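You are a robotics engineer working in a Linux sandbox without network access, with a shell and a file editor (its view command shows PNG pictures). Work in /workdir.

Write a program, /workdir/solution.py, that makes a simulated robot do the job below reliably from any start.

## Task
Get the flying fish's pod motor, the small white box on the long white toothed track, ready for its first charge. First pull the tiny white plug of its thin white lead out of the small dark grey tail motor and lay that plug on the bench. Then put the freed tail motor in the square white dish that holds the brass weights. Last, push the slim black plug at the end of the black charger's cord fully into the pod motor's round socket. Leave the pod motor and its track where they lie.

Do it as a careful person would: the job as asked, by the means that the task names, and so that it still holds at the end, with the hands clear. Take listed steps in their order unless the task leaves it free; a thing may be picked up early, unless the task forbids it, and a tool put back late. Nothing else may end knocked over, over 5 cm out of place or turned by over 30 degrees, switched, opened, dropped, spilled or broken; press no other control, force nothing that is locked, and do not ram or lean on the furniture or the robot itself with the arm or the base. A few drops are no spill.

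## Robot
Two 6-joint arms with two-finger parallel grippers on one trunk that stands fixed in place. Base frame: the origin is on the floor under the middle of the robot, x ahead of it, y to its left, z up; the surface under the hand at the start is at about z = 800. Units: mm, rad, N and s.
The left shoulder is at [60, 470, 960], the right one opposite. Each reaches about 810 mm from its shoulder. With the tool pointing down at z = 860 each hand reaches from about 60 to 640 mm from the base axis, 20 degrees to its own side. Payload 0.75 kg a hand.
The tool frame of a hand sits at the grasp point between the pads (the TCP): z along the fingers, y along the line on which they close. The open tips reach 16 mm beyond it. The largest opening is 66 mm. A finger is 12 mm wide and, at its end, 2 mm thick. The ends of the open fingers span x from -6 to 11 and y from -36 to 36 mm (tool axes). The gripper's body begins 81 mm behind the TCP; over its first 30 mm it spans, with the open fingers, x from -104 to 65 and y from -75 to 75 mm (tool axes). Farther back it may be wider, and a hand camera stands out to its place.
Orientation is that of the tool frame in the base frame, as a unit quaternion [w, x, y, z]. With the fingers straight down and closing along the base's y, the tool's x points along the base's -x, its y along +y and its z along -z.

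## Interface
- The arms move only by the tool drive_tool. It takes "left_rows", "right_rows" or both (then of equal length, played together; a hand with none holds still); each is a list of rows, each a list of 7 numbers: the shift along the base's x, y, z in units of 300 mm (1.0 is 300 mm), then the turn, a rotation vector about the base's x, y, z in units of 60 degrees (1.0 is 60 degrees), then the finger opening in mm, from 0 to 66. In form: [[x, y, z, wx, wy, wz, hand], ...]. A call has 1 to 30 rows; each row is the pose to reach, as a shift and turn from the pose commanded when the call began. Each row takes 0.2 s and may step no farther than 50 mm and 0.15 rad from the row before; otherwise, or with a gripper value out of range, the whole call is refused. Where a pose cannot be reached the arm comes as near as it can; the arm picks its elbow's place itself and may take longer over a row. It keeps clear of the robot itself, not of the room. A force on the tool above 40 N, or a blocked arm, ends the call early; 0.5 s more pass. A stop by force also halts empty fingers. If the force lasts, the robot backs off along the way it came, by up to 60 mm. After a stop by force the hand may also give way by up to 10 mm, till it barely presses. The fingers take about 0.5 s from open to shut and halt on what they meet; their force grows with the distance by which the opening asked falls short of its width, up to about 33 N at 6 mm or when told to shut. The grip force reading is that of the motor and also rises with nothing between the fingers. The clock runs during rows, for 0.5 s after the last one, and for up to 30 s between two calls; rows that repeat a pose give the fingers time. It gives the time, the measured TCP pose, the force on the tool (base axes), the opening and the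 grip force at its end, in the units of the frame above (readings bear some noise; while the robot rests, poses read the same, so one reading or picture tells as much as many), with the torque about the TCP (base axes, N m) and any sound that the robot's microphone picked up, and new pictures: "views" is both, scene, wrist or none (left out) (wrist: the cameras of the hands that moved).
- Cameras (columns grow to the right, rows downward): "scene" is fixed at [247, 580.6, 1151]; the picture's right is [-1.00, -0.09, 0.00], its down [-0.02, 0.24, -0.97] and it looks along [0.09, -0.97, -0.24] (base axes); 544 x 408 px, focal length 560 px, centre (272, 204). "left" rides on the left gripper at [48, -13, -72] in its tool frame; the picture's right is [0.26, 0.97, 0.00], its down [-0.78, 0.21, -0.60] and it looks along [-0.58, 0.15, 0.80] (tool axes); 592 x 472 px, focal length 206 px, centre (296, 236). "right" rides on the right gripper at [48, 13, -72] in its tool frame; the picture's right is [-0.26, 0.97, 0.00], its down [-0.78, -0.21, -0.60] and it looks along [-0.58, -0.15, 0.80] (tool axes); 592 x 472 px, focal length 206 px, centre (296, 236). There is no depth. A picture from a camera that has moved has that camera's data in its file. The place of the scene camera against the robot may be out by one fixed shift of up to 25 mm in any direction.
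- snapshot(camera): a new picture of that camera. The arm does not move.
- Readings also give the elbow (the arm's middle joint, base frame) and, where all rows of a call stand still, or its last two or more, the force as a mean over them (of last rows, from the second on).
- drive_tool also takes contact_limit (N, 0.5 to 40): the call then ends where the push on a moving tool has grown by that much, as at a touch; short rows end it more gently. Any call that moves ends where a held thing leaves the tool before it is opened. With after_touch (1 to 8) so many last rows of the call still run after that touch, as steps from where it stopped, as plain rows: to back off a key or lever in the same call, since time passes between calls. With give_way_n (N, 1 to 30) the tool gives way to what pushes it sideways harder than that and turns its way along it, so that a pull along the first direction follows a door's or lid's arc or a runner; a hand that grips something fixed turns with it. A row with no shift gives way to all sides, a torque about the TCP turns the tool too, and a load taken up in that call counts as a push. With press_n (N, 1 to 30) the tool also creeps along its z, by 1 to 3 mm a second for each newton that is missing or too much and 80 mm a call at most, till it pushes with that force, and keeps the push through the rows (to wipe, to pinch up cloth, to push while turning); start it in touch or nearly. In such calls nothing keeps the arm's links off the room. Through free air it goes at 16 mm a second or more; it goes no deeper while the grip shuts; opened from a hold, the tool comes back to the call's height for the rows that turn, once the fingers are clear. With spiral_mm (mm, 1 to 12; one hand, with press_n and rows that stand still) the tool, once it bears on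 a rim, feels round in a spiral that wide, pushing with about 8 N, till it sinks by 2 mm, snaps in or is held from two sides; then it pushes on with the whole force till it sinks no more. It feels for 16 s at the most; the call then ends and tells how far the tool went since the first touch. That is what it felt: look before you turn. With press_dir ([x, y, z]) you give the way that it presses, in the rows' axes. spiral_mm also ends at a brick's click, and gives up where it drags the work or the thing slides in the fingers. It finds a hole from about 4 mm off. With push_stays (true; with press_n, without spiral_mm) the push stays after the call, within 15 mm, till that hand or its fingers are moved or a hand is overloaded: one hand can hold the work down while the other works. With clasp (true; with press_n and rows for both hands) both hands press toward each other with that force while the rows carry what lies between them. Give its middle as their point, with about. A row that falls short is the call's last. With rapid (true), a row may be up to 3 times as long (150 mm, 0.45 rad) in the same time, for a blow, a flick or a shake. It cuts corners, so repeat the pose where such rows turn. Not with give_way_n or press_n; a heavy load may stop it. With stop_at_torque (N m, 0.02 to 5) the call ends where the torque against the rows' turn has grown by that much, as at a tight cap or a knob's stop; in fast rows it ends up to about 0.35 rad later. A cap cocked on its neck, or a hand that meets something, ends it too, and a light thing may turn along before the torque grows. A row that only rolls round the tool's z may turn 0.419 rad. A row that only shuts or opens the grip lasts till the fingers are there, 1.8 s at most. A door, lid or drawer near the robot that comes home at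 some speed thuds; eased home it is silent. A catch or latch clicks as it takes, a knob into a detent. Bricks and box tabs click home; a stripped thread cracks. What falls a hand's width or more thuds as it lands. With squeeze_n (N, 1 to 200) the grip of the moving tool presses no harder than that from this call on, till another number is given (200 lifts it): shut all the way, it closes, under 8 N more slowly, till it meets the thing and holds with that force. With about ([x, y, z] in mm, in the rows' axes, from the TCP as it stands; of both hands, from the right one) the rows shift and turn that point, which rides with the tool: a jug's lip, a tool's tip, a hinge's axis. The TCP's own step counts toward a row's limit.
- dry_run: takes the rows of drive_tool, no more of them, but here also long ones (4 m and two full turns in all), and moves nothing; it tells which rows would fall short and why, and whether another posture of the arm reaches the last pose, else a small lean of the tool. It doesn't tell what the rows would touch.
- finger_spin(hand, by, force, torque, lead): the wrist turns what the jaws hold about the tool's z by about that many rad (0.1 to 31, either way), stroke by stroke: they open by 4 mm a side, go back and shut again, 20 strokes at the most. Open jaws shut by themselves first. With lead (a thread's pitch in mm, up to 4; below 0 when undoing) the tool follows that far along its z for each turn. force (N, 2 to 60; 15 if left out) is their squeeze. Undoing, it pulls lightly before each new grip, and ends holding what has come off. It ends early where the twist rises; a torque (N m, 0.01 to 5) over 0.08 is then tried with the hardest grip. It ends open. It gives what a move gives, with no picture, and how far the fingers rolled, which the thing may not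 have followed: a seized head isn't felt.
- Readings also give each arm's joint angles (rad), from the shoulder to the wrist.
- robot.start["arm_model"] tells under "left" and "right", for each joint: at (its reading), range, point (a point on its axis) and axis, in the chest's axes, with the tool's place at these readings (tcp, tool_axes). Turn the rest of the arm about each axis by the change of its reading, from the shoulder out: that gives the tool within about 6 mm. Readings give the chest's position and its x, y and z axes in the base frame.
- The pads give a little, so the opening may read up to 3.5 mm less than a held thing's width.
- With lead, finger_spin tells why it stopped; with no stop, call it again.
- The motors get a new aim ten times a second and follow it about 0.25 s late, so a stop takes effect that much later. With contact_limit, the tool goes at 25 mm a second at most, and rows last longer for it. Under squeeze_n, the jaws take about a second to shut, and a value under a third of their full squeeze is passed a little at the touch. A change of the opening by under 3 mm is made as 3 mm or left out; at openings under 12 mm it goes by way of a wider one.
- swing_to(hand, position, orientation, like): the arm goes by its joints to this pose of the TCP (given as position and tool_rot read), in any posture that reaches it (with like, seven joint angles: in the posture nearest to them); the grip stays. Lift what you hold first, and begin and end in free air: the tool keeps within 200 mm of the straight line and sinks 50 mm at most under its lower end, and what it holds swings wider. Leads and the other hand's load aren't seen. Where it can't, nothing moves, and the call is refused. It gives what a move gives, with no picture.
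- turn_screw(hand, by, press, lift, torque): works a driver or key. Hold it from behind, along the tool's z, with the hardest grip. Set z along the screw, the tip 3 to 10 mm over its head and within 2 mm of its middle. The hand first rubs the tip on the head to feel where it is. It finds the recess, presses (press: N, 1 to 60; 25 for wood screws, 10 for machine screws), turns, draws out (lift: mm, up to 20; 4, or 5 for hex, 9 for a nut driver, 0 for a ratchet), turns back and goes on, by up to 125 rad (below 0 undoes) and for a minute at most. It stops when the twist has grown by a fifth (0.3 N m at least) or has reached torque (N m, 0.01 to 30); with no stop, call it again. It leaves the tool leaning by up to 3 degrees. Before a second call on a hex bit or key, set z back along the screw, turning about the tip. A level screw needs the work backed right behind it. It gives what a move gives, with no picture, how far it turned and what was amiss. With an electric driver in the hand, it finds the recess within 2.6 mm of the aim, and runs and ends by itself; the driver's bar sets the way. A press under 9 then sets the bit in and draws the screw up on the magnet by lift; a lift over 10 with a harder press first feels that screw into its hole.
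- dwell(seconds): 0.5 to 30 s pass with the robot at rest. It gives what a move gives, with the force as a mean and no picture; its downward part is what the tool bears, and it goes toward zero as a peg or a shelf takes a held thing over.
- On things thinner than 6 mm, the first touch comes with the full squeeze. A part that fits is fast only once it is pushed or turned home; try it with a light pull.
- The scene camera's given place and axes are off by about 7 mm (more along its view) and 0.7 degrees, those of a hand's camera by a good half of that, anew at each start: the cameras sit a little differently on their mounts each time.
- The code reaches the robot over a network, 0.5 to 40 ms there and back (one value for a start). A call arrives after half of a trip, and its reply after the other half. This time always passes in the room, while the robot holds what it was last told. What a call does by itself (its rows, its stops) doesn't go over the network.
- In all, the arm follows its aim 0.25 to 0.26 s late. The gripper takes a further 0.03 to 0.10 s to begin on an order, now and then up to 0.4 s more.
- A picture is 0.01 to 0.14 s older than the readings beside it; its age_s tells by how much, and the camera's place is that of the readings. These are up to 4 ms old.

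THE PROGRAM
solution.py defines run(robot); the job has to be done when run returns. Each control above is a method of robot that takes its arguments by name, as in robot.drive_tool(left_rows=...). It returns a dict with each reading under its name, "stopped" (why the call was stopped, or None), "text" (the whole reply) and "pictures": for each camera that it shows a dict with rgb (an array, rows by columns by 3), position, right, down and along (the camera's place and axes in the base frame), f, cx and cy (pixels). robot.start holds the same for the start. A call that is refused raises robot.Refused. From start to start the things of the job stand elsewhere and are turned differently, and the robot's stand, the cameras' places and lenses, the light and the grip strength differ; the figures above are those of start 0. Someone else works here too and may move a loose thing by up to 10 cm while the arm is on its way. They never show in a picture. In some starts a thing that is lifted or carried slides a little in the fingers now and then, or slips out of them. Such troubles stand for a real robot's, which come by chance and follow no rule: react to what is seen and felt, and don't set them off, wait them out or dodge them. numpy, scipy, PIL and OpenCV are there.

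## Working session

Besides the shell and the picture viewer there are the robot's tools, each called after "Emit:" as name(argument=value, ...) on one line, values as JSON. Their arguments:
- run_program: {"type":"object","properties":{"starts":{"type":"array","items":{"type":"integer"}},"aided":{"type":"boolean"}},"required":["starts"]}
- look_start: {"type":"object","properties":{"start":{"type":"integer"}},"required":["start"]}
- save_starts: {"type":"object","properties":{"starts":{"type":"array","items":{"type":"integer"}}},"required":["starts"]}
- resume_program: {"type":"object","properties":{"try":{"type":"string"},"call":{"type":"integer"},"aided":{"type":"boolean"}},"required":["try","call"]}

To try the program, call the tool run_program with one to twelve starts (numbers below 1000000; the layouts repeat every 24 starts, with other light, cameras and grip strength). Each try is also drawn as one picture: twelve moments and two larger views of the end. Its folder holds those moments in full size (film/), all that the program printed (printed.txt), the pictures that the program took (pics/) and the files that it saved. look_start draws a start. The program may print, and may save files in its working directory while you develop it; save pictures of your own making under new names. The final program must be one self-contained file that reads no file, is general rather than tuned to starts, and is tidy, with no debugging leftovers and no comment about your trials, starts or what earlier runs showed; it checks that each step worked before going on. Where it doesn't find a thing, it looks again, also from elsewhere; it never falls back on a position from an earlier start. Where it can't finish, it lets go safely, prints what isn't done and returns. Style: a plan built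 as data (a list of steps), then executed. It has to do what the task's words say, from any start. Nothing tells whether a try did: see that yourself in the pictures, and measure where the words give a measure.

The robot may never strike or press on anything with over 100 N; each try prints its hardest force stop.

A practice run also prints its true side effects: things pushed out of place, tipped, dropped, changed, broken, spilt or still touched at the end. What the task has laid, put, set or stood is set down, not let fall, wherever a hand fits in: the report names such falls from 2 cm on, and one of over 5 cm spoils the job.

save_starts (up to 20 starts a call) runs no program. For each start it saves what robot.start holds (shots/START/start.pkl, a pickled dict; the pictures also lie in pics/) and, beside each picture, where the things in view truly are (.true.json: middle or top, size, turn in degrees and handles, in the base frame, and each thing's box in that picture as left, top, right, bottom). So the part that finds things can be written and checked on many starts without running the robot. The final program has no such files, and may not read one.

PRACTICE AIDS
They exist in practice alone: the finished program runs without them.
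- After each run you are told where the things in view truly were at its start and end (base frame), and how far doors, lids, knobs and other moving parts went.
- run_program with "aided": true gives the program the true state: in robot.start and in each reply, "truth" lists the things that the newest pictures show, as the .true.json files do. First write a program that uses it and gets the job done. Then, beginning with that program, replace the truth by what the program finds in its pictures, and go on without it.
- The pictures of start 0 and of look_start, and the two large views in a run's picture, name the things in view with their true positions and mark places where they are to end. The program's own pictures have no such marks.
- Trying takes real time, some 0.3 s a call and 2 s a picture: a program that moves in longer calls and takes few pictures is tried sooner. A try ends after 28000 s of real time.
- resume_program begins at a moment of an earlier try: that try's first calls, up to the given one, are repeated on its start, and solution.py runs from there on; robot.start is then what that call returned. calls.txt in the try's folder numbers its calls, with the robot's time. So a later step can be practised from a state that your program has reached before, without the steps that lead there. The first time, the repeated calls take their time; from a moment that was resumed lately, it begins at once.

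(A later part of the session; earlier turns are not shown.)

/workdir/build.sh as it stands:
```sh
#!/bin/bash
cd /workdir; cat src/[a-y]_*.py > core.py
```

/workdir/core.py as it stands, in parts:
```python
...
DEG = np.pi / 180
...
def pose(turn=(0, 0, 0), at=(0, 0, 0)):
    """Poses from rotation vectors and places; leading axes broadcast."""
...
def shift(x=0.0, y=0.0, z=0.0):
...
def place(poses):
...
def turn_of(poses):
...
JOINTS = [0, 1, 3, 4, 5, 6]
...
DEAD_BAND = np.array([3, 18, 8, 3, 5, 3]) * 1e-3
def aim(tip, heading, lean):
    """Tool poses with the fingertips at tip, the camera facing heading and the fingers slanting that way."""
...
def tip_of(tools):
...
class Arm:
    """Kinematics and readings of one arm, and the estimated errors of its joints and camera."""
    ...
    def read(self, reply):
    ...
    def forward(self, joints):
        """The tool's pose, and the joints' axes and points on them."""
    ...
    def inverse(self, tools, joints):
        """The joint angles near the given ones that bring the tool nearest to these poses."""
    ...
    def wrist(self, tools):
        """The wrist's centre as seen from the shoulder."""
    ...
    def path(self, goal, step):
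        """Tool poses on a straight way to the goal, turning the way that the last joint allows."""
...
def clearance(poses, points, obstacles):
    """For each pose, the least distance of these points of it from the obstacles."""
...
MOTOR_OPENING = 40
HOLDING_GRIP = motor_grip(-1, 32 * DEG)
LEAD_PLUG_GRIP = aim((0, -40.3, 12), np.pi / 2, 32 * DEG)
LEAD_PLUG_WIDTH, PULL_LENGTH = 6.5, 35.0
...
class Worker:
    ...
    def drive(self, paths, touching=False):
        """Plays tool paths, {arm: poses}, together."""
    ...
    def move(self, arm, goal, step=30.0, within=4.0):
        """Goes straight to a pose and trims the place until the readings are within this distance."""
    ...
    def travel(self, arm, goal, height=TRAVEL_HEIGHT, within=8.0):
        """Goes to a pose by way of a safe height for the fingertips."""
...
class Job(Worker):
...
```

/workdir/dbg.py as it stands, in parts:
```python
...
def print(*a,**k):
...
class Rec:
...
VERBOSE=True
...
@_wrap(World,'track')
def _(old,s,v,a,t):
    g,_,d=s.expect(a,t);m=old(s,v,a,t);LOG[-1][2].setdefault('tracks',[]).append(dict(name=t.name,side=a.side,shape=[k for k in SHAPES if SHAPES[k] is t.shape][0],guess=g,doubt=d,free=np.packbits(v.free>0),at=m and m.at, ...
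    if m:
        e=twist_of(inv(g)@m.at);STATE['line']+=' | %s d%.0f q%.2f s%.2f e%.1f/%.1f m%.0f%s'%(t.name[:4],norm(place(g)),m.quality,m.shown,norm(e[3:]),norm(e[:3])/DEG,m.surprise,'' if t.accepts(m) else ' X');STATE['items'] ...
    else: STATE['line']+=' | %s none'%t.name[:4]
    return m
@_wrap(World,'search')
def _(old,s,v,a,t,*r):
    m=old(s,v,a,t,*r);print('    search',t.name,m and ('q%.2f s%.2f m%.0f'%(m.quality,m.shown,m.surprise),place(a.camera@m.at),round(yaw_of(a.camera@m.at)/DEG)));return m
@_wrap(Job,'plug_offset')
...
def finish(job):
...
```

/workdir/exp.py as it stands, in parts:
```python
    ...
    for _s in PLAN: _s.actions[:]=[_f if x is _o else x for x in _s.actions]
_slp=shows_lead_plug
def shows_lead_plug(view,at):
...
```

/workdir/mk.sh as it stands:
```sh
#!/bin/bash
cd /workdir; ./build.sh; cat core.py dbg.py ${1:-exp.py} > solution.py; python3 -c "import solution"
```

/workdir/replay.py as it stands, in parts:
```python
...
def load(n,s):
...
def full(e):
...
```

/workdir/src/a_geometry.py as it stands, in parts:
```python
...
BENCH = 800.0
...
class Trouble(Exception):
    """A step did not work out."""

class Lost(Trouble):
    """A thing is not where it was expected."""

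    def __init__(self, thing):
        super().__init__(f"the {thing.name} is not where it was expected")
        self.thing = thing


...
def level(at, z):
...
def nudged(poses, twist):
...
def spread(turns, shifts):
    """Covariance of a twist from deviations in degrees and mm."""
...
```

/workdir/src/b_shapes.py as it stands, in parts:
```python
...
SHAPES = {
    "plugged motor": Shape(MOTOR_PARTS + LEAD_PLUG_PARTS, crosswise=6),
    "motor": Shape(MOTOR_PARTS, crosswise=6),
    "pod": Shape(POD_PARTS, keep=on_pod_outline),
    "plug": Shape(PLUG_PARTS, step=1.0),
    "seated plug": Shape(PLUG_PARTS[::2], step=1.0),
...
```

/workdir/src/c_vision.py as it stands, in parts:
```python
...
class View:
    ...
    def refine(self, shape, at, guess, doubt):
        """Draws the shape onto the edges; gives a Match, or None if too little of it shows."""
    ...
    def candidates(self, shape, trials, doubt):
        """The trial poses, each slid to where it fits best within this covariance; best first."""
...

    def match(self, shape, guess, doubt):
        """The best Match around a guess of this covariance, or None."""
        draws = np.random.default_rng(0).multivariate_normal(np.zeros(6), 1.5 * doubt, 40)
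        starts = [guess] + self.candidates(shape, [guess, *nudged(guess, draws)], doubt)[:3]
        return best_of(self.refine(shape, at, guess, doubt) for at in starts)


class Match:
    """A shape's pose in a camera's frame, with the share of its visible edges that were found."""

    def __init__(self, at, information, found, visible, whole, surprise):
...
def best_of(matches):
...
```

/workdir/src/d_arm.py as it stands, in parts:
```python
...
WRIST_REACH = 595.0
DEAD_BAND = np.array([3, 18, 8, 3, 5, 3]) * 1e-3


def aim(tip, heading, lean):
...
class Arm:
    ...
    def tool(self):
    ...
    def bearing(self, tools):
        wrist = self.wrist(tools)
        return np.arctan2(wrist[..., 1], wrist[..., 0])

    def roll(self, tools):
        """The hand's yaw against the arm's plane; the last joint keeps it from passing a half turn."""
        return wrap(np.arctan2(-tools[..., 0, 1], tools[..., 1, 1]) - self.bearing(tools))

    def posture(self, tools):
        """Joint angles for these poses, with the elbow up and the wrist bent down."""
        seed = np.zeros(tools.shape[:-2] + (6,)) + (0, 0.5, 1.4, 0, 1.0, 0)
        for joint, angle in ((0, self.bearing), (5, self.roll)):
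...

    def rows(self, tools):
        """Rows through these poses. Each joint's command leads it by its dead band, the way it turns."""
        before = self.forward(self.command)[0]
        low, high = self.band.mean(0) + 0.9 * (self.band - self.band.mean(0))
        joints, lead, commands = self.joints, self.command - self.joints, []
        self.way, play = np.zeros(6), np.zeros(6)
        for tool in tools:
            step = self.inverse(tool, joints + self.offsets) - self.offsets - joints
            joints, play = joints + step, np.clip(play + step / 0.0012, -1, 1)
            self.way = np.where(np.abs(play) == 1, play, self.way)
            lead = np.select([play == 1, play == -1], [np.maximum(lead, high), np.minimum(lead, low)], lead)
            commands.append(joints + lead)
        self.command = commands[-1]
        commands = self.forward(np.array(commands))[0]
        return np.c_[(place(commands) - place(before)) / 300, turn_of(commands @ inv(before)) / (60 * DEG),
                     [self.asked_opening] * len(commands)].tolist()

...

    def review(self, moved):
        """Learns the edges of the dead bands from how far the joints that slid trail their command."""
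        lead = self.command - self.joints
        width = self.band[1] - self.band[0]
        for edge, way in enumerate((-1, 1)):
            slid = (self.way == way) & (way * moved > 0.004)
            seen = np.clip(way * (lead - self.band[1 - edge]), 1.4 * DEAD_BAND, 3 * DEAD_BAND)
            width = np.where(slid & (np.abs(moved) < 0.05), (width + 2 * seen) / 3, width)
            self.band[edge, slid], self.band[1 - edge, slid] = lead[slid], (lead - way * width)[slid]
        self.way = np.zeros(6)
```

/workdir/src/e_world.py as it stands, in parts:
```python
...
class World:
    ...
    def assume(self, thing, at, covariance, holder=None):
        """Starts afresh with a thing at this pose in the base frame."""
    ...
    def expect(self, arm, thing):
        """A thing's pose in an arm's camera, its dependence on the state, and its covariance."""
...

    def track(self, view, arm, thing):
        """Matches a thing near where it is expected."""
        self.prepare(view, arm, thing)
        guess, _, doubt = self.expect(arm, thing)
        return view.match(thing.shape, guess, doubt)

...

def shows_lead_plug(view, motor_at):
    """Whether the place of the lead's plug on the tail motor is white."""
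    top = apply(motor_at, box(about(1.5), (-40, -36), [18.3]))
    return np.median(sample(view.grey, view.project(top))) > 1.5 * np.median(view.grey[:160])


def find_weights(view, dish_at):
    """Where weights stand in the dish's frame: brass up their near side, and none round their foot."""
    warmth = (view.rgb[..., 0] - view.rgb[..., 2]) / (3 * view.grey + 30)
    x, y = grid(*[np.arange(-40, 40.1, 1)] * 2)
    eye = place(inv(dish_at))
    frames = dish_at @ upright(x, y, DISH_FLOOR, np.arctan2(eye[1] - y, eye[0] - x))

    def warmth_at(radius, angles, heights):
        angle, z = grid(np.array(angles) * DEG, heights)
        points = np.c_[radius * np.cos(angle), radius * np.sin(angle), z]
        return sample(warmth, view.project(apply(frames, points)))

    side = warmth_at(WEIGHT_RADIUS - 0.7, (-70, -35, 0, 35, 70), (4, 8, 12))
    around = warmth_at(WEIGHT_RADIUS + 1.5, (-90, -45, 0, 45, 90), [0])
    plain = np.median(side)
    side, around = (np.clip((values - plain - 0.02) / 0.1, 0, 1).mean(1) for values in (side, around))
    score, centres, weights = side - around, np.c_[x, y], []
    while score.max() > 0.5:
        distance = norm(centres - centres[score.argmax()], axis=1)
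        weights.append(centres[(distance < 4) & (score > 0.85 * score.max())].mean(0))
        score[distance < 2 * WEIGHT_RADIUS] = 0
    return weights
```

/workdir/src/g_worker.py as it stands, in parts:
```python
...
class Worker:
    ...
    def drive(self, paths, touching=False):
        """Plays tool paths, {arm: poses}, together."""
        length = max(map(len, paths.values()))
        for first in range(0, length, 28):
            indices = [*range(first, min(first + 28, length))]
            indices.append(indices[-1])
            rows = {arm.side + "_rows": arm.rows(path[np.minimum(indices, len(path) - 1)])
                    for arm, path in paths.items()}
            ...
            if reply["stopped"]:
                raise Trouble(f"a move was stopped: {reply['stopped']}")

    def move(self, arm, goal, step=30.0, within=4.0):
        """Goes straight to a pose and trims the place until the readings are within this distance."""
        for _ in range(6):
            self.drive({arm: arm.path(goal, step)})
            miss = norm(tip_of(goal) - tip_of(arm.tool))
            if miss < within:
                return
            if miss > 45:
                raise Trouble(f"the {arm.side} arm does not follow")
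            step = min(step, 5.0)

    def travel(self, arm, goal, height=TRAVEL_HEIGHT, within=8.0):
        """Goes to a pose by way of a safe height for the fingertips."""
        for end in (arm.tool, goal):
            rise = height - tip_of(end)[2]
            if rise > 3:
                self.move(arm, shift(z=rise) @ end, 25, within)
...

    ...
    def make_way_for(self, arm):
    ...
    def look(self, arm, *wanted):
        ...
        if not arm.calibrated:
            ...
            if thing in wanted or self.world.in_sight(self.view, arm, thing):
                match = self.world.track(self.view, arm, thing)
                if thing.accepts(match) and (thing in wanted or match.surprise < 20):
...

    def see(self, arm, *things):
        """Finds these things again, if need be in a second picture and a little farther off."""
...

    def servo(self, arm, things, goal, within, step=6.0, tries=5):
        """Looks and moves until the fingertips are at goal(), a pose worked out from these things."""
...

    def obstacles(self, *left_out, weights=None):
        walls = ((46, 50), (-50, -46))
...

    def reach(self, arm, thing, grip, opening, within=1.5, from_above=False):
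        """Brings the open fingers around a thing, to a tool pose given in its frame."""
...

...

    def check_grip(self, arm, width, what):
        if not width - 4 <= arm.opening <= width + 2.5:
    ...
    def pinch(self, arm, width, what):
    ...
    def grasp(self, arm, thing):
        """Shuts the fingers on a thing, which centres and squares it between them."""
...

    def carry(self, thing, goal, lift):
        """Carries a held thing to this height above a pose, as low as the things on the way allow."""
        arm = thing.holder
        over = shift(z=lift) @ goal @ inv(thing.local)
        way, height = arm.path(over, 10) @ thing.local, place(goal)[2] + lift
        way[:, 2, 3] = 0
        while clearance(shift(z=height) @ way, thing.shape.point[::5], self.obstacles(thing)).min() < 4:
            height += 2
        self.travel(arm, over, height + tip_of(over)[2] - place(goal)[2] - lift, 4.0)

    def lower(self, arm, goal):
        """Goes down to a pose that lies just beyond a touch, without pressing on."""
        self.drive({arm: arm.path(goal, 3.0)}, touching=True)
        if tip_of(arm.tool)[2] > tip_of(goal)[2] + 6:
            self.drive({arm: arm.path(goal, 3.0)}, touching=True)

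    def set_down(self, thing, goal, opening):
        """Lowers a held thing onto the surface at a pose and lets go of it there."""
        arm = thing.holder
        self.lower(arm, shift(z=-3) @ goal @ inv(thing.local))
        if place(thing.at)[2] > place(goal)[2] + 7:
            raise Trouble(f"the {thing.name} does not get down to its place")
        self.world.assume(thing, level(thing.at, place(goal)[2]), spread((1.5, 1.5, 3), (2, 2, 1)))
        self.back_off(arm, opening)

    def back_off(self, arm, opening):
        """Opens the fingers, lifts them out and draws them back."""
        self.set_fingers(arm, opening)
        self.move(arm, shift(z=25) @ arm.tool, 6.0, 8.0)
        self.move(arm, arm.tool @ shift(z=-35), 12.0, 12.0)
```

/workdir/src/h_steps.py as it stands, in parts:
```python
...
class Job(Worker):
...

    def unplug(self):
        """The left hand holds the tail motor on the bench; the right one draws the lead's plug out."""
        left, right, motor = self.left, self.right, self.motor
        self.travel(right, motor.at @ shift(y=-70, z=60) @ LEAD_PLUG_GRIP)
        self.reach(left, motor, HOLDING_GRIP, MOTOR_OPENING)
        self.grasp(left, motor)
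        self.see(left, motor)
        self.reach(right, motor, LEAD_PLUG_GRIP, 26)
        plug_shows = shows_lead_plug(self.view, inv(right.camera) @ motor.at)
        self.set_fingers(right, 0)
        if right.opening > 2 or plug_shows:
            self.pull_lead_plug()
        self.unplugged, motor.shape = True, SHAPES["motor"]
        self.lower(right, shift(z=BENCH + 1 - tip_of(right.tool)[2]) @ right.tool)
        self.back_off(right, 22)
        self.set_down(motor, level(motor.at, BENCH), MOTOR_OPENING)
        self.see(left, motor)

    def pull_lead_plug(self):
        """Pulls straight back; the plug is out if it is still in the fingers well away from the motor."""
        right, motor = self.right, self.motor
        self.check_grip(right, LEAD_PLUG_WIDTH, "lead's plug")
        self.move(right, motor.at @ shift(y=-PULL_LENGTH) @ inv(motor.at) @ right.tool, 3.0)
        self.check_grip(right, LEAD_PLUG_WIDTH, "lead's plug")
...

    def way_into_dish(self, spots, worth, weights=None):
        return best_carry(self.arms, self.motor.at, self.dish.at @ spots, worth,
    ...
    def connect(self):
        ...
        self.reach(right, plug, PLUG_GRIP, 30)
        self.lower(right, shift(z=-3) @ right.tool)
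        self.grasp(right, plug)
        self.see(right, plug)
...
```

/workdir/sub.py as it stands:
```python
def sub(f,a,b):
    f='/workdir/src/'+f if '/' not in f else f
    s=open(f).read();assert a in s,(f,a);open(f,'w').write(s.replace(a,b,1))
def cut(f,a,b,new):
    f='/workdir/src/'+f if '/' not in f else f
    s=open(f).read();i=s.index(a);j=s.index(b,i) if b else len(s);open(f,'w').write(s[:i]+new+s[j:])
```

```bash
cd /workdir; cat > lag4.py <<'E'
import sys
from core import *
from replay import load,full
np.set_printoptions(precision=2,suppress=True,linewidth=220)
run,start,side,lo,hi=sys.argv[1:6];lo=int(lo);hi=int(hi)
L=load(run,start);st=full(L[0][2]);a=Arm(side,st);cmd=a.reading.copy();q0=a.joints.copy();c0=q0.copy();t0=0
I=lambda v:' '.join('%3d'%x for x in np.round(v*1e3))
for i,(n,kw,e) in enumerate(L[1:],1):
    rows=kw.get(side+'_rows')
    if rows is None: t0=e['clock'];continue
    cs=[]
    for r in np.array(rows):
        new=pose(r[3:6]*60*DEG)@pose(turn_of(cmd));new[:3,3]=place(cmd)+r[:3]*300;cs.append(a.inverse(new,c0))
    cmd=new;a.read(e)
    if lo<=i<=hi: print(i,'dt%.1f'%(e['clock']-t0),'dc2',I(np.array(cs)[:,2]-c0[2]),'| dc',I(cs[-1]-c0),'| dq',I(a.joints-q0),'| e',I(cs[-1]-a.joints),'| raw',I(np.array(e[side+'_joint angles'])[JOINTS]-a.joints))
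    if e['stopped'] or 'press_n' in kw: cmd=a.reading.copy()
    q0=a.joints.copy();c0=a.inverse(cmd,a.joints);t0=e['clock']
E
python3 lag4.py 13 0 right 206 240
```

```text
206 dt2.0 dc2   5  10  14  19  19 | dc   1  50  19 -10 -27  -4 | dq  -1   0  38   5 -37 -11 | e   2  -2   5   8   4  -5 | raw   1  -1   1  -1   0  -2
207 dt1.1 dc2 -22 -31 -31 | dc   2   5 -31  -7  19  11 | dq   0   2 -21 -10  17   7 | e   3   1  -5  10   6  -1 | raw   1   1  -1  -1   1   1
208 dt0.9 dc2  12  12 | dc   2   4  12  11 -14   0 | dq   3   7  -3   2  -6   2 | e   2  -2  11  19  -2  -3 | raw   1  -1   2   0   0  -1
209 dt1.0 dc2   5   5 | dc  -8 -45   5   1  -1  -4 | dq   0  -1   1   3  -2   2 | e  -6 -47  14  17   0 -10 | raw   1   0   1  -2  -2   1
210 dt0.9 dc2   4   4 | dc  -1  -3   4  -8   7  -5 | dq   1  -4   8  -6  -2  -6 | e  -8 -46  10  14  10  -8 | raw   0   1  -2   2   1  -1
211 dt1.0 dc2 -18 -18 | dc  -2   1 -18   9   4   8 | dq  -3  -2  -3   4   5   2 | e  -6 -43  -5  20   9  -3 | raw   0   2  -2  -1   2   0
212 dt0.7 dc2   0 | dc   0   0   0   0   0   0 | dq   0   1  -4   0   3   1 | e  -6 -44  -1  20   6  -4 | raw   0  -1   2   0  -1  -1
213 dt1.4 dc2  20  20 | dc   0  -2  20   4 -16  -9 | dq  -1   1   1   4  -7  -1 | e  -5 -47  18  20  -2 -11 | raw   1  -2   2   0  -3   0
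214 dt0.9 dc2   8   8 | dc   1  -3   8   0  -2  -3 | dq   1  -5  20   1 -12  -8 | e  -5 -44   6  19   8  -6 | raw   1   0   0   1   0  -2
215 dt1.0 dc2 -24 -24 | dc   1  43 -24  -1  18  10 | dq   0   0  -2   2   8   5 | e  -4  -1 -15  17  18  -1 | raw   1  -1   0   0  -1   0
216 dt0.9 dc2 -10 -10 | dc   1   3 -10  -4   2   0 | dq  -1   0 -17   2  12  -2 | e  -2   1  -7  10   8   0 | raw   2  -1   2  -1  -2   2
217 dt1.1 dc2  16  20  20 | dc   4   2  20  -4 -17   1 | dq   3   7   7  -8  -8   6 | e   0  -3   6  14  -1  -4 | raw   0  -1   0   0   0   1
218 dt0.9 dc2   1   1 | dc  -1 -43   1   9  -2  -9 | dq   1  -2   2   5  -7 -10 | e  -2 -45   5  18   3  -3 | raw  -1   1  -1   1   2   0
219 dt0.7 dc2   0 | dc   0   0   0   0   0   0 | dq   0   0  -2   0   1   0 | e  -2 -45   6  18   2  -4 | raw  -1   1   0   1   1  -1
220 dt1.7 dc2  -1  -1 | dc  -1  -3  -1 -10  13  12 | dq   0  -7   4  -8  -1   9 | e  -3 -41   2  16  15  -1 | raw  -1   1  -3  -1   4   1
221 dt0.9 dc2 -13 -13 | dc  -1  41 -13   7   5  -6 | dq   0   3 -17   3  20   0 | e  -4  -3   6  20   0  -7 | raw   0   2  -3   1   4  -1
222 dt1.1 dc2  17  24  24 | dc  -1   1  24   0 -23  -2 | dq   0   3  16   3 -18  -3 | e  -5  -5  13  16  -5  -6 | raw  -1   1   0   2  -1  -1
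223 dt1.0 dc2 -14 -14 | dc  -1 -36 -14  -3   9   6 | dq  -2  -1   3   0  -1   2 | e  -4 -40  -4  13   6  -2 | raw   0  -1   1   2   0   0
224 dt1.1 dc2  -3  -7  -7 | dc   1  -1  -7  -3   3  -1 | dq   0   0 -22  -5  10   2 | e  -3 -42  10  15  -1  -6 | raw   0  -1   2   0  -1   0
225 dt1.1 dc2  18  25  25 | dc   1  -2  25   7 -13  -3 | dq   0   0  27   5 -18  -6 | e  -3 -44   9  17   3  -3 | raw   0  -1   2   0  -2  -2
226 dt0.7 dc2   0 | dc   0   0   0   0   0   0 | dq   0   0   0   0   1   0 | e  -3 -43   9  17   3  -3 | raw   0  -1   3   1  -3  -2
227 dt1.7 dc2 -31 -52 -52 | dc   8  51 -52 -27  46  22 | dq   3   7 -36 -22  43  18 | e   2   1  -7  12   6   1 | raw   0  -1   2   1  -3  -1
228 dt0.9 dc2  -5  -5 | dc   2   4  -5  -1 -11   0 | dq   3   3  -6  -3  -8   4 | e   1   2  -6  14   3  -3 | raw   1   1  -4   0   2   0
229 dt0.9 dc2  14  14 | dc  -1   2  14   5  10  -4 | dq   1   1  15   4  -1  -6 | e   0   3  -7  15  14  -1 | raw   0   2  -4   1   1  -1
230 dt1.1 dc2 -18 -26 -26 | dc  -6   1 -26  -6   5   6 | dq   1   3 -26  -6  11  10 | e  -7   1  -7  15   8  -5 | raw   0   1  -2   0   2   0
231 dt0.9 dc2  22  22 | dc  -2 -41  22   9 -13 -12 | dq  -5   1  -2   8   0 -12 | e  -4 -41  18  17  -5  -5 | raw  -1   0   0   0   0   0
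232 dt1.1 dc2   7  14  14 | dc   8  -3  14  -7  -6   8 | dq   2   0  16  -2 -10  10 | e   1 -44  15  12  -2  -6 | raw   1   0  -2  -3   2   0
233 dt0.8 dc2   0 | dc   0   0   0   0   0   0 | dq   0   0   1   0   0   0 | e   1 -44  15  12  -2  -6 | raw   0   1  -2  -3   2   0
234 dt1.4 dc2 -33 -33 | dc   1  46 -33  -5  23  -8 | dq   3   0  -9  -5   7  -4 | e  -1   3  -9  12  15  -9 | raw   0   1  -3   1   2  -2
235 dt0.9 dc2  -7  -7 | dc  -5   4  -7   0   9   1 | dq  -1   1  -1   2   8  -9 | e  -6   6 -15  10  16   0 | raw   1   1  -3  -1   2   2
236 dt1.0 dc2  -6  -6 | dc  -2   3  -6  -2   1  10 | dq  -2   9 -16  -3  12   6 | e  -5   0  -5  10   5   4 | raw   0   1  -1   0   2   3
237 dt0.9 dc2  29  29 | dc   0 -44  29   1 -13   4 | dq   0   2  13  -2  -5   8 | e  -4 -46  11  13  -3  -1 | raw   0  -1   0  -1   0   0
238 dt1.3 dc2  -1 -18 -19 -19 | dc   1  -8 -19   6  -6  -9 | dq   0  -9 -12   1 -11  -5 | e  -4 -44   3  17   3  -4 | raw   0   2  -2   0   2   0
239 dt1.1 dc2  17  22  22 | dc   1  42  22   1  16   1 | dq  -1   0  30   2   3   1 | e  -2  -2  -5  15  15  -4 | raw   1   2  -5   0   4  -1
240 dt0.7 dc2   0 | dc   0   0   0   0   0   0 | dq  -1   2  -4   2   4  -2 | e  -2  -4  -2  14  11  -2 | raw   1  -1  -2  -2   0   1
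```

```bash
cd /workdir; cat > exp2.py <<'E'
def play(job,a,cmds):
    before=a.forward(a.command)[0];C=a.forward(np.array(cmds))[0];a.command=np.array(cmds[-1])
    rows=np.c_[(place(C)-place(before))/300,turn_of(C@inv(before))/(60*DEG),[a.asked_opening]*len(C)].tolist()
    a.read(job.robot.drive_tool(views='none',**{a.side+'_rows':rows}))
def run(robot):
    job=Job(Rec(robot));a=job.right;rng=np.random.default_rng(0)
    global VERBOSE;VERBOSE=False
    R={}
    for name,base in (('sock',aim((345,-75,900),np.pi/2,32*DEG)),('dish',aim((489,-20,910),np.pi/2,30*DEG))):
        job.travel(a,base)
        for method in 'ABCD':
            job.move(a,shift(z=10)@base);job.move(a,base)
            centre=a.band.mean(0).copy();errs=[]
            for k in range(14):
                goal=shift(*rng.uniform(-2,2,3))@base;q=a.inverse(goal,a.joints)
                if method=='A': job.drive({a:a.path(goal,1.5)})
                if method=='B':
                    amp=np.repeat(np.linspace(1.9,0.5,14)*(-1.)**np.arange(14),2)
                    play(job,a,[q+centre+x*DEAD_BAND*np.array([1,1,-1,1,1,1]) for x in amp]+[q+centre]);centre+=0.5*(q-a.joints)
                if method=='C':
                    d=np.array([6,-10,-10,6,10,6])*1e-3
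                    lead=-np.sign(d)*DEAD_BAND
                    if k==0: corr=np.zeros(6)
                    play(job,a,[q+centre+d-lead]*3+[q+centre+corr+lead+d*s for s in (1,1,.8,.6,.4,.25,.1,0,0)]);corr+=(0.7 if k<2 else 0.3)*(q-a.joints)
                if method=='D':
                    amp=np.linspace(2.6,0.6,28)*(-1.)**np.arange(28)
                    play(job,a,[q+centre+x*DEAD_BAND*np.array([1,1,-1,1,1,1]) for x in amp]+[q+centre]);centre+=0.5*(q-a.joints)
                errs.append(np.r_[tip_of(a.tool)-tip_of(goal),(a.joints-q)*1e3])
            E=np.array(errs);print(name,method);print(E)
            print(name,method,'rms',np.sqrt((E[3:]**2).mean(0)),loud=True)
            a.band=a.band-a.band.mean(0)+centre
    finish(job)
E
./mk.sh exp2.py
```

```text
(no output)
```

Emit:
run_program(starts=[0])

```text
start 0: the program ran to its end; ended at 496 s after 133 calls; force stops 0; side effects: none; picture: runs/019_start0/film.png
truly, at the start (base frame, mm): tail motor middle [490.0, -130.0, 813.0], turned 0.0 degrees; parts dish middle [459.0, -18.0, 811.0], turned 95.0 degrees; charger plug middle [370.0, -261.0, 805.0], turned 0.0 degrees; pod motor middle [354.0, -24.0, 823.0], turned 0.0 degrees; toothed track middle [350.0, -25.0, 802.0], slid to -0.0 (shut -130.0, open 140.0); brass ballast weight middle [439.0, -20.0, 811.0], turned 95.0 degrees; brass ballast weight middle [457.0, 2.0, 811.0], turned 95.0 degrees; brass ballast weight middle [481.0, -36.0, 811.0], turned 95.0 degrees; rocker arm middle [490.0, -130.0, 840.0], turned to 0.0 degrees (shut 0.0, open 35.0); battery lid catch middle [493.0, 177.0, 832.0], slid to 0.0 (shut 0.0, open 7.0); charger cord middle [346.0, -399.0, 803.0]; battery lid middle [496.0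, 210.0, 829.0], turned to -0.0 degrees (shut 0.0, open 105.0); dive key middle [536.0, 177.0, 829.0], slid to -0.0 (shut 0.0, open 2.0); tail lead middle [524.0, -117.0, 804.0]; climb key middle [559.0, 177.0, 829.0], slid to -0.0 (shut 0.0, open 2.0); remote control middle [530.0, 210.0, 814.0], turned -90.0 degrees
truly, at the end (base frame, mm): tail motor middle [490.0, -130.0, 813.0], turned 0.0 degrees; parts dish middle [459.0, -18.0, 811.0], turned 95.0 degrees; charger plug middle [370.0, -261.0, 805.0], turned 0.0 degrees; pod motor middle [354.0, -24.0, 823.0], turned 0.0 degrees; brass ballast weight middle [481.0, -36.0, 811.0], turned 95.0 degrees; rocker arm middle [490.0, -130.0, 840.0], turned to 0.0 degrees (shut 0.0, open 35.0); brass ballast weight middle [457.0, 2.0, 811.0], turned 95.0 degrees; brass ballast weight middle [439.0, -20.0, 811.0], turned 95.0 degrees; tail lead middle [524.0, -117.0, 804.0]; pod power switch middle [347.0, -16.0, 843.0], slid to 0.0 (shut 0.0, open 6.0); toothed track middle [350.0, -25.0, 802.0], slid to -0.0 (shut -130.0, open 140.0); battery lid catch middle [493.0, 177.0, 832.0], slid to 0.0 (shut 0.0, open 7.0); dive key middle [536.0, 177.0, 829.0], slid to -0.0 (shut 0.0, open 2.0); climb key middle [559.0, 177.0, 829.0], slid to -0.0 (shut 0.0, open 2.0); battery lid middle [496.0, 210.0, 829.0], turned to -0.0 degrees (shut 0.0, open 105.0); remote control middle [530.0, 210.0, 814.0], turned -90.0 degrees
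truly, parts that move: toothed track slides from -130 (shut) to 140 (open) mm: -0 at the start, -0 to -0 on the way, -0 at the end; rocker arm turns from 0 (shut) to 35 (open) degrees: 0 at the start, 0 to 0 on the way, 0 at the end; battery lid catch slides from 0 (shut) to 7 (open) mm: 0 at the start, 0 to 0 on the way, 0 at the end; battery lid turns from 0 (shut) to 105 (open) degrees: -0 at the start, -0 to -0 on the way, -0 at the end; dive key slides from 0 (shut) to 2 (open) mm: -0 at the start, -0 to -0 on the way, -0 at the end; climb key slides from 0 (shut) to 2 (open) mm: -0 at the start, -0 to -0 on the way, -0 at the end; tail right key slides from 0 (shut) to 2 (open) mm: -0 at the start, -0 to -0 on the way, -0 at the end; pod power switch slides from 0 (shut) to 6 (open) mm: 0 at the start, 0 to 0 on the way, 0 at the end
18 sock A rms [1.1 1.1 1.8 0.9 2.4 3.2 4.6 6.3 6. ]
34 sock B rms [0.9 0.5 0.8 1.1 2.1 2.2 3.5 2.4 5.4]
50 sock C rms [0.5 0.6 0.8 1.2 1.3 2.5 3.5 3.  3.5]
66 sock D rms [0.7 0.7 1.2 1.2 1.9 3.8 4.4 2.7 3. ]
85 dish A rms [1.  0.8 2.  0.9 3.1 5.6 2.2 5.2 5.7]
101 dish B rms [1.3 0.5 3.3 0.9 3.2 7.6 2.9 4.  3.9]
117 dish C rms [0.5 0.4 1.5 1.1 3.5 4.4 3.1 4.  3.2]
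133 dish D rms [0.6 0.6 1.9 0.9 3.1 6.2 2.1 5.1 4.1]
```

```bash
cd /workdir; python3 - <<'E'
from sub import *
sub('d_arm.py','''    def rows(self, tools):
        """Rows through these poses. Each joint's command leads it by its dead band, the way it turns."""
        before = self.forward(self.command)[0]
        low, high = self.band.mean(0) + 0.9 * (self.band - self.band.mean(0))
        joints, lead, commands = self.joints, self.command - self.joints, []
''','''    def rows(self, tools, touching):
        """Rows through these poses. Each joint's command leads it by its dead band, the way it turns."""
        before = self.forward(self.command)[0]
        low, high = self.band.mean(0) + LEAD_SHARE * (self.band - self.band.mean(0))
        joints, lead, commands = self.joints, self.command - self.joints, []
        if touching:
            lead = np.clip(lead, *self.band)
''')
cut('d_arm.py','    def review(self, moved):',None,'''    def review(self, moved):
        """Learns the edges of the dead bands from how far the joints that slid trail their command."""
        far, lead = np.abs(moved) > 0.05, self.command - self.joints
        for edge, way in enumerate((-1, 1)):
            slid = (self.way == way) & (way * moved > 0.004)
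            error = slid * (lead - self.band[edge])
            self.band += far * error
            self.band[edge] += ~far * error * LEARNING_RATE
            width = np.clip(self.band[1] - self.band[0], 1.4 * DEAD_BAND, 3 * DEAD_BAND)
            self.band[1 - edge] = self.band[edge] - way * width
        self.way = np.zeros(6)
''')
sub('d_arm.py','''DEAD_BAND = np.array([3, 18, 8, 3, 5, 3]) * 1e-3
''','''DEAD_BAND = np.array([3, 18, 8, 3, 5, 3]) * 1e-3
LEAD_SHARE, LEARNING_RATE = 0.9, 0.5
''')
sub('g_worker.py','arm.rows(path[np.minimum(indices, len(path) - 1)])','arm.rows(path[np.minimum(indices, len(path) - 1)], touching)')
E
cat > exp2.py <<'E'
def run(robot):
    job=Job(Rec(robot));rng=np.random.default_rng(0)
    global VERBOSE,LEAD_SHARE,LEARNING_RATE;VERBOSE=False
    for name,a,base in (('sock',job.right,aim((345,-75,900),np.pi/2,32*DEG)),('dish',job.right,aim((489,-20,910),np.pi/2,30*DEG)),('left',job.left,aim((500,60,910),-np.pi/2,30*DEG))):
        job.make_way_for(a);job.travel(a,base)
        for LEAD_SHARE,LEARNING_RATE in ((.9,1),(.9,.4),(.75,.4),(.6,.4)):
            job.move(a,shift(z=10)@base);job.move(a,base);errs=[]
            for k in range(8):
                goal=shift(*rng.uniform(-3,3,3))@base
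                for it in range(4):
                    job.drive({a:a.path(goal,3)});errs.append(tip_of(a.tool)-tip_of(goal))
            E=np.array(errs).reshape(8,4,3);w=norm(E*(1,1,.6),axis=-1)
            print(name,LEAD_SHARE,LEARNING_RATE,'rms by iteration',np.sqrt((w**2).mean(0)),'xyz',np.sqrt((E[:,1:]**2).mean((0,1))),'P<1.05',(w<1.05).mean().round(2),loud=True)
    finish(job)
E
./mk.sh exp2.py
```

```text
(no output)
```

Emit:
run_program(starts=[1])

```text
start 1: the program ran to its end; ended at 434 s after 419 calls; force stops 0; side effects: none; picture: runs/020_start1/film.png
truly, at the start (base frame, mm): tail motor middle [490.0, -80.0, 813.0], turned 0.0 degrees; parts dish middle [458.0, 76.0, 811.0], turned -76.0 degrees; charger plug middle [370.0, -211.0, 805.0], turned 0.0 degrees; pod motor middle [354.0, 26.0, 823.0], turned 0.0 degrees; toothed track middle [350.0, 25.0, 802.0], slid to -0.0 (shut -130.0, open 140.0); brass ballast weight middle [434.0, 91.0, 811.0], turned -76.0 degrees; brass ballast weight middle [463.0, 57.0, 811.0], turned -76.0 degrees; brass ballast weight middle [477.0, 81.0, 811.0], turned -76.0 degrees; rocker arm middle [490.0, -80.0, 840.0], turned to 0.0 degrees (shut 0.0, open 35.0); charger cord middle [346.0, -349.0, 803.0]; battery lid catch middle [493.0, 227.0, 832.0], slid to 0.0 (shut 0.0, open 7.0); battery lid middle [496.0, 260.0, 829.0], turned to -0.0 degrees (shut 0.0, open 105.0); dive key middle [536.0, 227.0, 829.0], slid to -0.0 (shut 0.0, open 2.0); tail lead middle [521.0, -62.0, 804.0]; climb key middle [559.0, 227.0, 829.0], slid to -0.0 (shut 0.0, open 2.0); remote control middle [530.0, 260.0, 814.0], turned -90.0 degrees
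truly, at the end (base frame, mm): tail motor middle [490.0, -80.0, 813.0], turned 0.0 degrees; parts dish middle [458.0, 76.0, 811.0], turned -76.0 degrees; charger plug middle [370.0, -211.0, 805.0], turned 0.0 degrees; pod motor middle [354.0, 26.0, 823.0], turned 0.0 degrees; brass ballast weight middle [477.0, 81.0, 811.0], turned -76.0 degrees; brass ballast weight middle [463.0, 57.0, 811.0], turned -76.0 degrees; brass ballast weight middle [434.0, 91.0, 811.0], turned -76.0 degrees; rocker arm middle [490.0, -80.0, 840.0], turned to 0.0 degrees (shut 0.0, open 35.0); tail lead middle [521.0, -62.0, 804.0]; battery lid catch middle [493.0, 227.0, 832.0], slid to 0.0 (shut 0.0, open 7.0); dive key middle [536.0, 227.0, 829.0], slid to -0.0 (shut 0.0, open 2.0); climb key middle [559.0, 227.0, 829.0], slid to -0.0 (shut 0.0, open 2.0); toothed track middle [350.0, 25.0, 802.0], slid to -0.0 (shut -130.0, open 140.0); battery lid middle [496.0, 260.0, 829.0], turned to -0.0 degrees (shut 0.0, open 105.0); remote control middle [530.0, 260.0, 814.0], turned -90.0 degrees; charger cord middle [346.0, -349.0, 803.0]
truly, parts that move: toothed track slides from -130 (shut) to 140 (open) mm: -0 at the start, -0 to -0 on the way, -0 at the end; rocker arm turns from 0 (shut) to 35 (open) degrees: 0 at the start, 0 to 0 on the way, 0 at the end; battery lid catch slides from 0 (shut) to 7 (open) mm: 0 at the start, 0 to 0 on the way, 0 at the end; battery lid turns from 0 (shut) to 105 (open) degrees: -0 at the start, -0 to -0 on the way, -0 at the end; dive key slides from 0 (shut) to 2 (open) mm: -0 at the start, -0 to -0 on the way, -0 at the end; climb key slides from 0 (shut) to 2 (open) mm: -0 at the start, -0 to -0 on the way, -0 at the end; tail right key slides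 from 0 (shut) to 2 (open) mm: -0 at the start, -0 to -0 on the way, -0 at the end; tail left key slides from 0 (shut) to 2 (open) mm: -0 at the start, -0 to -0 on the way, -0 at the end
36 sock 0.9 1 rms by iteration [1.5 1.1 1.2 1.1] xyz [0.8 0.6 1. ] P<1.05 0.5
71 sock 0.9 0.4 rms by iteration [1.4 1.3 1.1 1.1] xyz [0.6 0.7 1.1] P<1.05 0.53
105 sock 0.75 0.4 rms by iteration [1.4 0.9 1.2 1.4] xyz [0.8 0.7 0.9] P<1.05 0.44
140 sock 0.6 0.4 rms by iteration [1.9 1.3 1.2 1.2] xyz [0.8 0.8 1. ] P<1.05 0.5
175 dish 0.9 1 rms by iteration [2.7 1.5 1.5 2.1] xyz [1.2 0.7 1.8] P<1.05 0.34
209 dish 0.9 0.4 rms by iteration [2.1 1.9 1.1 1.3] xyz [0.9 0.6 1.7] P<1.05 0.34
243 dish 0.75 0.4 rms by iteration [1.8 1.2 1.3 1.8] xyz [0.8 0.7 1.6] P<1.05 0.31
277 dish 0.6 0.4 rms by iteration [1.6 1.6 1.4 2.1] xyz [1.  0.9 1.7] P<1.05 0.38
316 left 0.9 1 rms by iteration [1.9 1.3 1.4 1.2] xyz [0.8 0.6 1.3] P<1.05 0.44
351 left 0.9 0.4 rms by iteration [1.6 1.4 1.6 1.3] xyz [1.  0.7 1.3] P<1.05 0.47
385 left 0.75 0.4 rms by iteration [2.2 1.4 1.3 1.3] xyz [0.7 0.4 1.7] P<1.05 0.5
419 left 0.6 0.4 rms by iteration [1.9 1.5 0.8 1.3] xyz [0.6 0.5 1.6] P<1.05 0.53
```

```bash
cd /workdir; cat > q1.py <<'E'
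import sys
from core import *
from replay import load,full
np.set_printoptions(precision=2,suppress=True,linewidth=220)
try:
    L=load(17,0)
    for i,(n,kw,e) in enumerate(L):
        if e.get('stopped'):
            for k in (i-1,i): print(k,[ (s,L[k][2][s+'_joint angles'],L[k][2][s+'_position']) for s in ('left','right') if s+'_rows' in kw],L[k][2].get('stopped'))
except Exception as x: print(x)
E
python3 q1.py; ls runs/017_start0 | head; tail -5 runs/017_start0/calls.txt | cut -c1-300; tail -5 runs/017_start0/dbg.txt | cut -c1-300; cat t11.py | head -60
```

```text
75 [('right', [1.011, 0.361, 0.0, 1.829, -1.096, 0.702, -1.454], [421.0, -111.4, 908.7])] None
76 [('right', [0.808, 1.049, 0.0, 0.593, -0.433, 2.154, -0.435], [434.2, -179.9, 892.9])] stopped in row 24 (right hand): the force on the tool passed its limit at 40 N (the readings are from after the stop); the commanded pose is now the measured one
calls.txt
dbg.txt
film
film.png
log.pkl
o002.jpg
o003.jpg
o005.jpg
o006.jpg
o010.jpg
72 145.0 s drive_tool
73 146.1 s drive_tool
74 146.8 s drive_tool
75 148.5 s drive_tool
76 154.0 s drive_tool
est pod motor [345.3 -23.2 800.3] -1.0
est dish [454.9 -18.1 799.6] 94.7
est tail motor [ 485.4 -130.7  800.3] -0.8
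est charger plug [ 363.1 -261.7  799.9] -0.2
offsets [array([ 1.3, -0.2,  0.5, -1.6, -1.4, -1.7]), array([-1.5,  0.2, -0.5,  3.2,  2.8,  0.1])] calls 77 real 78
from zm import *
import time
np.set_printoptions(precision=1,suppress=True,linewidth=200)
C=pickle.load(open('cand.pkl','rb'));sh=SHAPES['plugged motor']
def m0(v,g,d): return v.match(sh,g,d)
def valley(k,n,rounds):
    def f(v,g,d):
        best=v.match(sh,g,d);rng=np.random.default_rng(0)
        for _ in range(rounds):
            dr=rng.multivariate_normal(np.zeros(6),inv(inv(2*d)+best.information/k),n)
            best=best_of([best,*(v.refine(sh,at,g,d) for at in nudged(best.at,dr))])
        return best
    return f
def swarm(n=1500,rounds=4,top=4):
    def f(v,g,d):
        rng=np.random.default_rng(0)
        pts,px,nm,tones,w=v.edges(sh,g);w=w*(sample(v.free,px)>.9)
        picks=np.searchsorted(np.cumsum(w),np.linspace(.002,.998,200)*w.sum())
        ang=np.arctan2(nm[:,1],nm[:,0])+np.pi*(tones==DARK);lay=(np.round(ang*16/(2*np.pi)).astype(int)%16+16*(tones==PLAIN))[picks]
        R=v.pixel_rates(g,pts[picks]);maps=v.coarse*(v.free>0)
        T=rng.multivariate_normal(np.zeros(6),2*d,n)
        for r in range(rounds+1):
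            sp=np.clip((px[picks]+np.einsum('pij,nj->npi',R,T)).round().astype(int),0,np.array(v.grey.shape[::-1])-1)
            s=maps[lay,sp[...,1],sp[...,0]].mean(1)/100-.002*np.einsum('ni,ij,nj->n',T,inv(d),T)
            E=T[np.argsort(-s)[:50]]
            if r<rounds: T=np.vstack([E,E[rng.integers(50,size=n)]+rng.multivariate_normal(np.zeros(6),.4*np.cov(E.T),n)])
        return best_of(v.refine(sh,at,g,d) for at in [g,*nudged(g,E[[0,5,15,30][:top]])])
    return f
M=dict(base=m0,v30=valley(30,6,2),v300=valley(300,6,2),swarm=swarm(),swarm6=swarm(3000,6))
R={k:[] for k in M};Tm={k:0 for k in M}
for run,start,i,g,ats in C:
    _,v,t=views(run,start,ids=(i,))[0];rng=np.random.default_rng(i)
    tip=lambda at: apply(inv(at)@inv(t['cam'])@t['tool'],[TIP])[0]
    for sc in (1,2):
      d=spread(.8*sc,2.5*sc)
      for gg in nudged(g,rng.multivariate_normal(np.zeros(6),d,4)):
        for k,f in M.items():
            t0=time.time();m=f(v,gg,d);Tm[k]+=time.time()-t0;R[k].append([*(tip(m.at)-tip(g)),m.quality,m.merit])
for k,r in R.items():
    r=np.array(r);print(k,'t%.2f'%(Tm[k]/len(r)),'rms',np.sqrt((r[:,:3]**2).mean(0)),'bad',(abs(r[:,2])>4).sum(),(abs(r[:,:2]).max(1)>2.5).sum(),'of',len(r),'q%.3f merit %.3f'%tuple(r[:,3:].mean(0)))
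```

```bash
cd /workdir; cat > q1.py <<'E'
import sys,glob
from core import *
from replay import load,full
np.set_printoptions(precision=1,suppress=True,linewidth=220)
R=[]
for f in sorted(glob.glob('runs/0*/log.pkl')):
    n,s=f[5:8],f.split('start')[1].split('/')[0]
    try: L=load(n,s);st=full(L[0][2]);A=[Arm(x,st) for x in ('left','right')]
    except Exception as x: continue
    for i,(nm,kw,e) in enumerate(L[1:],1):
        for a in A:
            if a.side+'_rows' in kw and 'press_n' not in kw and a.side+'_position' in e:
                a.read(e);R.append((norm(a.wrist(a.reading)),norm(a.force),a.joints[2],a.joints[4]))
                if e['stopped']: print(n,s,i,np.array(R[-1]),place(a.reading),e['stopped'][:70])
R=np.array(R)
for lo in range(380,610,20):
    m=(R[:,0]>=lo)&(R[:,0]<lo+20)
    if m.any(): print(lo,m.sum(),np.percentile(R[m,1],[50,90,100]),R[m,2].mean().round(2))
E
python3 q1.py
```

```text
013 0 63 [403.2   4.    1.9   0.8] [ 414.2 -215.3  808.9] stopped in row 4 (right hand): the force on the tool passed its limit 
017 0 76 [593.6   8.6   0.6   2.2] [ 434.2 -179.9  892.9] stopped in row 24 (right hand): the force on the tool passed its limit
380 39 [11.7 15.8 17.4] 1.95
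400 269 [ 9.5 16.6 28.2] 1.83
420 47 [ 9.2 18.  22.9] 1.75
440 20 [ 9.4 17.6 20.9] 1.67
460 66 [ 9.4 17.6 20.5] 1.56
480 57 [ 8.3 17.8 20.7] 1.44
500 111 [ 9.1 18.2 22.7] 1.31
520 119 [17.6 24.2 26.9] 1.21
540 254 [18.6 26.8 30.9] 1.06
560 329 [15.2 29.2 34.9] 0.93
580 18 [30.1 35.  35.9] 0.66
600 3 [23.3 23.7 23.8] 0.37
```

```bash
cd /workdir; python3 - <<'E'
from sub import *
sub('d_arm.py','LEAD_SHARE, LEARNING_RATE = 0.9, 0.5\n','')
sub('d_arm.py','LEAD_SHARE * (','0.8 * (')
sub('d_arm.py','~far * error * LEARNING_RATE','~far * error / 2')
sub('d_arm.py','''        wrist = self.wrist(tools)
        tools[:, :2, 3] -= wrist[:, :2] * np.maximum(1 - WRIST_REACH / norm(wrist, axis=1), 0)[:, None]
        return tools
''','''        wrist = self.wrist(tools)
        reach = norm(wrist, axis=1)
        limit = np.clip(max(reach[0], reach[-1]) + 1, WRIST_REACH - 25, WRIST_REACH)
        tools[:, :2, 3] -= wrist[:, :2] * np.maximum(1 - limit / reach, 0)[:, None]
        return tools

    def miss(self, goal):
        """How far the fingertips are from those of a pose; height counts less."""
        return norm((tip_of(goal) - tip_of(self.tool)) * (1, 1, 0.6))
''')
sub('a_geometry.py','''class Lost(Trouble):''','''class Stopped(Trouble):
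    """The robot has ended a move early."""


class Lost(Trouble):''')
sub('g_worker.py','raise Trouble(f"a move was stopped','raise Stopped(f"a move was stopped')
cut('g_worker.py','    def move(self','    def travel(','''    def move(self, arm, goal, step=30.0, within=4.0):
        """Goes straight to a pose and trims the place until the readings are within this distance."""
        try:
            self.drive({arm: arm.path(goal, step)})
        except Stopped:
            # At full stretch the joints' friction alone reads as a large force.
            if norm(arm.wrist(arm.tool)) < WRIST_REACH - 40:
                raise
        for _ in range(6):
            if arm.miss(goal) < within:
                return
            self.drive({arm: arm.path(goal, min(step, 8.0))})
        if arm.miss(goal) > 30:
            raise Trouble(f"the {arm.side} arm does not follow")

''')
cut('g_worker.py','    def servo(self','    def obstacles(','''    def servo(self, arm, things, goal, within, step=6.0):
        """Looks and moves until the fingertips are at goal(), a pose worked out from these things."""
        for _ in range(7):
            self.see(arm, *things)
            if arm.miss(goal()) < within and norm(turn_of(inv(arm.tool) @ goal())) < 2.5 * DEG:
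                return
            self.move(arm, goal(), step, 0.75 * within)
        raise Trouble(f"the {arm.side} hand does not get to its place")

''')
cut('g_worker.py','    def reach(self','    def check_grip(','''    def reach(self, arm, thing, grip, opening, from_above=False):
        """Brings the open fingers to a tool pose given in a thing's frame."""
        def short_by(distance):
            return thing.at @ (shift(z=distance) @ grip if from_above else grip @ shift(z=-distance))

        arm.asked_opening = opening
        self.travel(arm, short_by(45))
        self.servo(arm, [thing], lambda: short_by(45), 5.0, 12.0)
        self.move(arm, short_by(16), 8.0)
        self.servo(arm, [thing], lambda: short_by(16), 3.0, 3.0)
        self.move(arm, short_by(0), 4.0, 1.2)
        self.servo(arm, [thing], lambda: short_by(0), 1.6, 3.0)

''')
cut('g_worker.py','    def carry(self','    def back_off(','''    def carry(self, thing, goal, lift):
        """Carries a held thing to this height above a pose, as low as the things on the way allow."""
        arm = thing.holder
        over = shift(z=lift) @ goal @ inv(thing.local)
        way, height = arm.path(over, 10) @ thing.local, place(goal)[2] + lift
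        way[:, 2, 3] = 0
        while clearance(shift(z=height) @ way, thing.shape.point[::5], self.obstacles(thing)).min() < 4:
            height += 2
        self.travel(arm, over, height + tip_of(over)[2] - place(goal)[2] - lift, 4.0)

    def lower(self, arm, touch):
        """Goes down by steps, through the pose of the expected touch, until the hand rests on something."""
        for depth in np.arange(-2, 16, 2.5):
            step, before = shift(z=-depth) @ touch, tip_of(arm.tool)[2]
            self.drive({arm: arm.path(step, 3.0)}, touching=True)
            if tip_of(arm.tool)[2] > max(tip_of(step)[2] + 4.5, before - 1.2):
                return self.drive({arm: arm.tool[None]}, touching=True)
        raise Trouble(f"the {arm.side} hand finds nothing under it")

    def touch_bench(self, arm):
        self.lower(arm, shift(z=BENCH + 3 - tip_of(arm.tool)[2]) @ arm.tool)

    def set_down(self, thing, goal, opening):
        """Lowers a held thing onto the surface at a pose and lets go of it there."""
        arm = thing.holder
        self.lower(arm, goal @ inv(thing.local))
        if place(thing.at)[2] > place(goal)[2] + 9:
            raise Trouble(f"the {thing.name} does not get down to its place")
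        self.world.assume(thing, level(thing.at, place(goal)[2]), spread((1.5, 1.5, 3), (2, 2, 1)))
        self.back_off(arm, opening)

''')
cut('e_world.py','def shows_lead_plug','def find_weights','')
cut('h_steps.py','    def unplug(self)','    def way_into_dish','''    def unplug(self):
        """The left hand holds the tail motor on the bench; the right one draws the lead's plug out."""
        left, right, motor = self.left, self.right, self.motor
        self.travel(right, motor.at @ shift(y=-70, z=60) @ LEAD_PLUG_GRIP)
        self.see(right, motor)
        self.reach(left, motor, HOLDING_GRIP, MOTOR_OPENING)
        self.grasp(left, motor)
        self.see(left, motor)
        self.reach(right, motor, LEAD_PLUG_GRIP, 26)
        self.pinch(right, LEAD_PLUG_WIDTH, "lead's plug")
        self.move(right, motor.at @ shift(y=-PULL_LENGTH) @ inv(motor.at) @ right.tool, 3.0)
        if "pop" not in self.sounds:
            self.see(left, motor)
            self.check_grip(right, LEAD_PLUG_WIDTH, "lead's plug")
            if tip_of(inv(motor.at) @ right.tool)[1] > tip_of(LEAD_PLUG_GRIP)[1] - PULL_LENGTH / 2:
                raise Trouble("the lead's plug does not come out")
        self.unplugged, motor.shape = True, SHAPES["motor"]
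        self.touch_bench(right)
        self.back_off(right, 22)
        self.set_down(motor, level(motor.at, BENCH), MOTOR_OPENING)
        self.see(left, motor)

''')
sub('h_steps.py','''        self.lower(right, shift(z=-3) @ right.tool)
''','''        self.touch_bench(right)
''')
sub('c_vision.py','''        starts = [guess] + self.candidates(shape, [guess, *nudged(guess, draws)], doubt)[:3]
        return best_of(self.refine(shape, at, guess, doubt) for at in starts)
''','''        starts = [guess] + self.candidates(shape, [guess, *nudged(guess, draws)], doubt)[:3]
        best = best_of(self.refine(shape, at, guess, doubt) for at in starts)
        for _ in range(2 if best and thorough else 0):
            draws = random.multivariate_normal(np.zeros(6), inv(inv(2 * doubt) + best.information / 30), 5)
            best = best_of([best, *(self.refine(shape, at, guess, doubt) for at in nudged(best.at, draws))])
        return best
''')
sub('c_vision.py','''    def match(self, shape, guess, doubt):
        """The best Match around a guess of this covariance, or None."""
        draws = np.random.default_rng(0).multivariate_normal(np.zeros(6), 1.5 * doubt, 40)
''','''    def match(self, shape, guess, doubt, thorough=True):
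        """The best Match around a guess of this covariance, or None.

        A thorough search starts again along the directions that the edges leave open.
        """
        random = np.random.default_rng(0)
        draws = random.multivariate_normal(np.zeros(6), 1.5 * doubt, 40)
''')
sub('e_world.py','''    def track(self, view, arm, thing):''','''    def track(self, view, arm, thing, thorough):''')
sub('e_world.py','view.match(thing.shape, guess, doubt)','view.match(thing.shape, guess, doubt, thorough)')
sub('g_worker.py','self.world.track(self.view, arm, thing)','self.world.track(self.view, arm, thing, thing in wanted)')
sub('/workdir/dbg.py','def _(old,s,v,a,t):\n    g,_,d=s.expect(a,t);m=old(s,v,a,t)','def _(old,s,v,a,t,*r):\n    g,_,d=s.expect(a,t);m=old(s,v,a,t,*r)')
cut('/workdir/exp.py','_slp=shows','def run(robot)','')
E
grep -n "weight" src/g_worker.py src/b_shapes.py
```

```text
src/g_worker.py:26:        self.weight = Thing("weight", "weight", 2 * WEIGHT_RADIUS, 0.4, 1, BENCH + DISH_FLOOR)
src/g_worker.py:27:        self.world = World(self.arms, [self.pod, self.dish, self.motor, self.plug, self.weight])
src/g_worker.py:28:        self.weights = []
src/g_worker.py:157:    def obstacles(self, *left_out, weights=None):
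src/g_worker.py:165:                                for x, y in (self.weights if weights is None else weights)]]}
src/b_shapes.py:135:    "weight": Shape(WEIGHT_PARTS, creases=False)}
```

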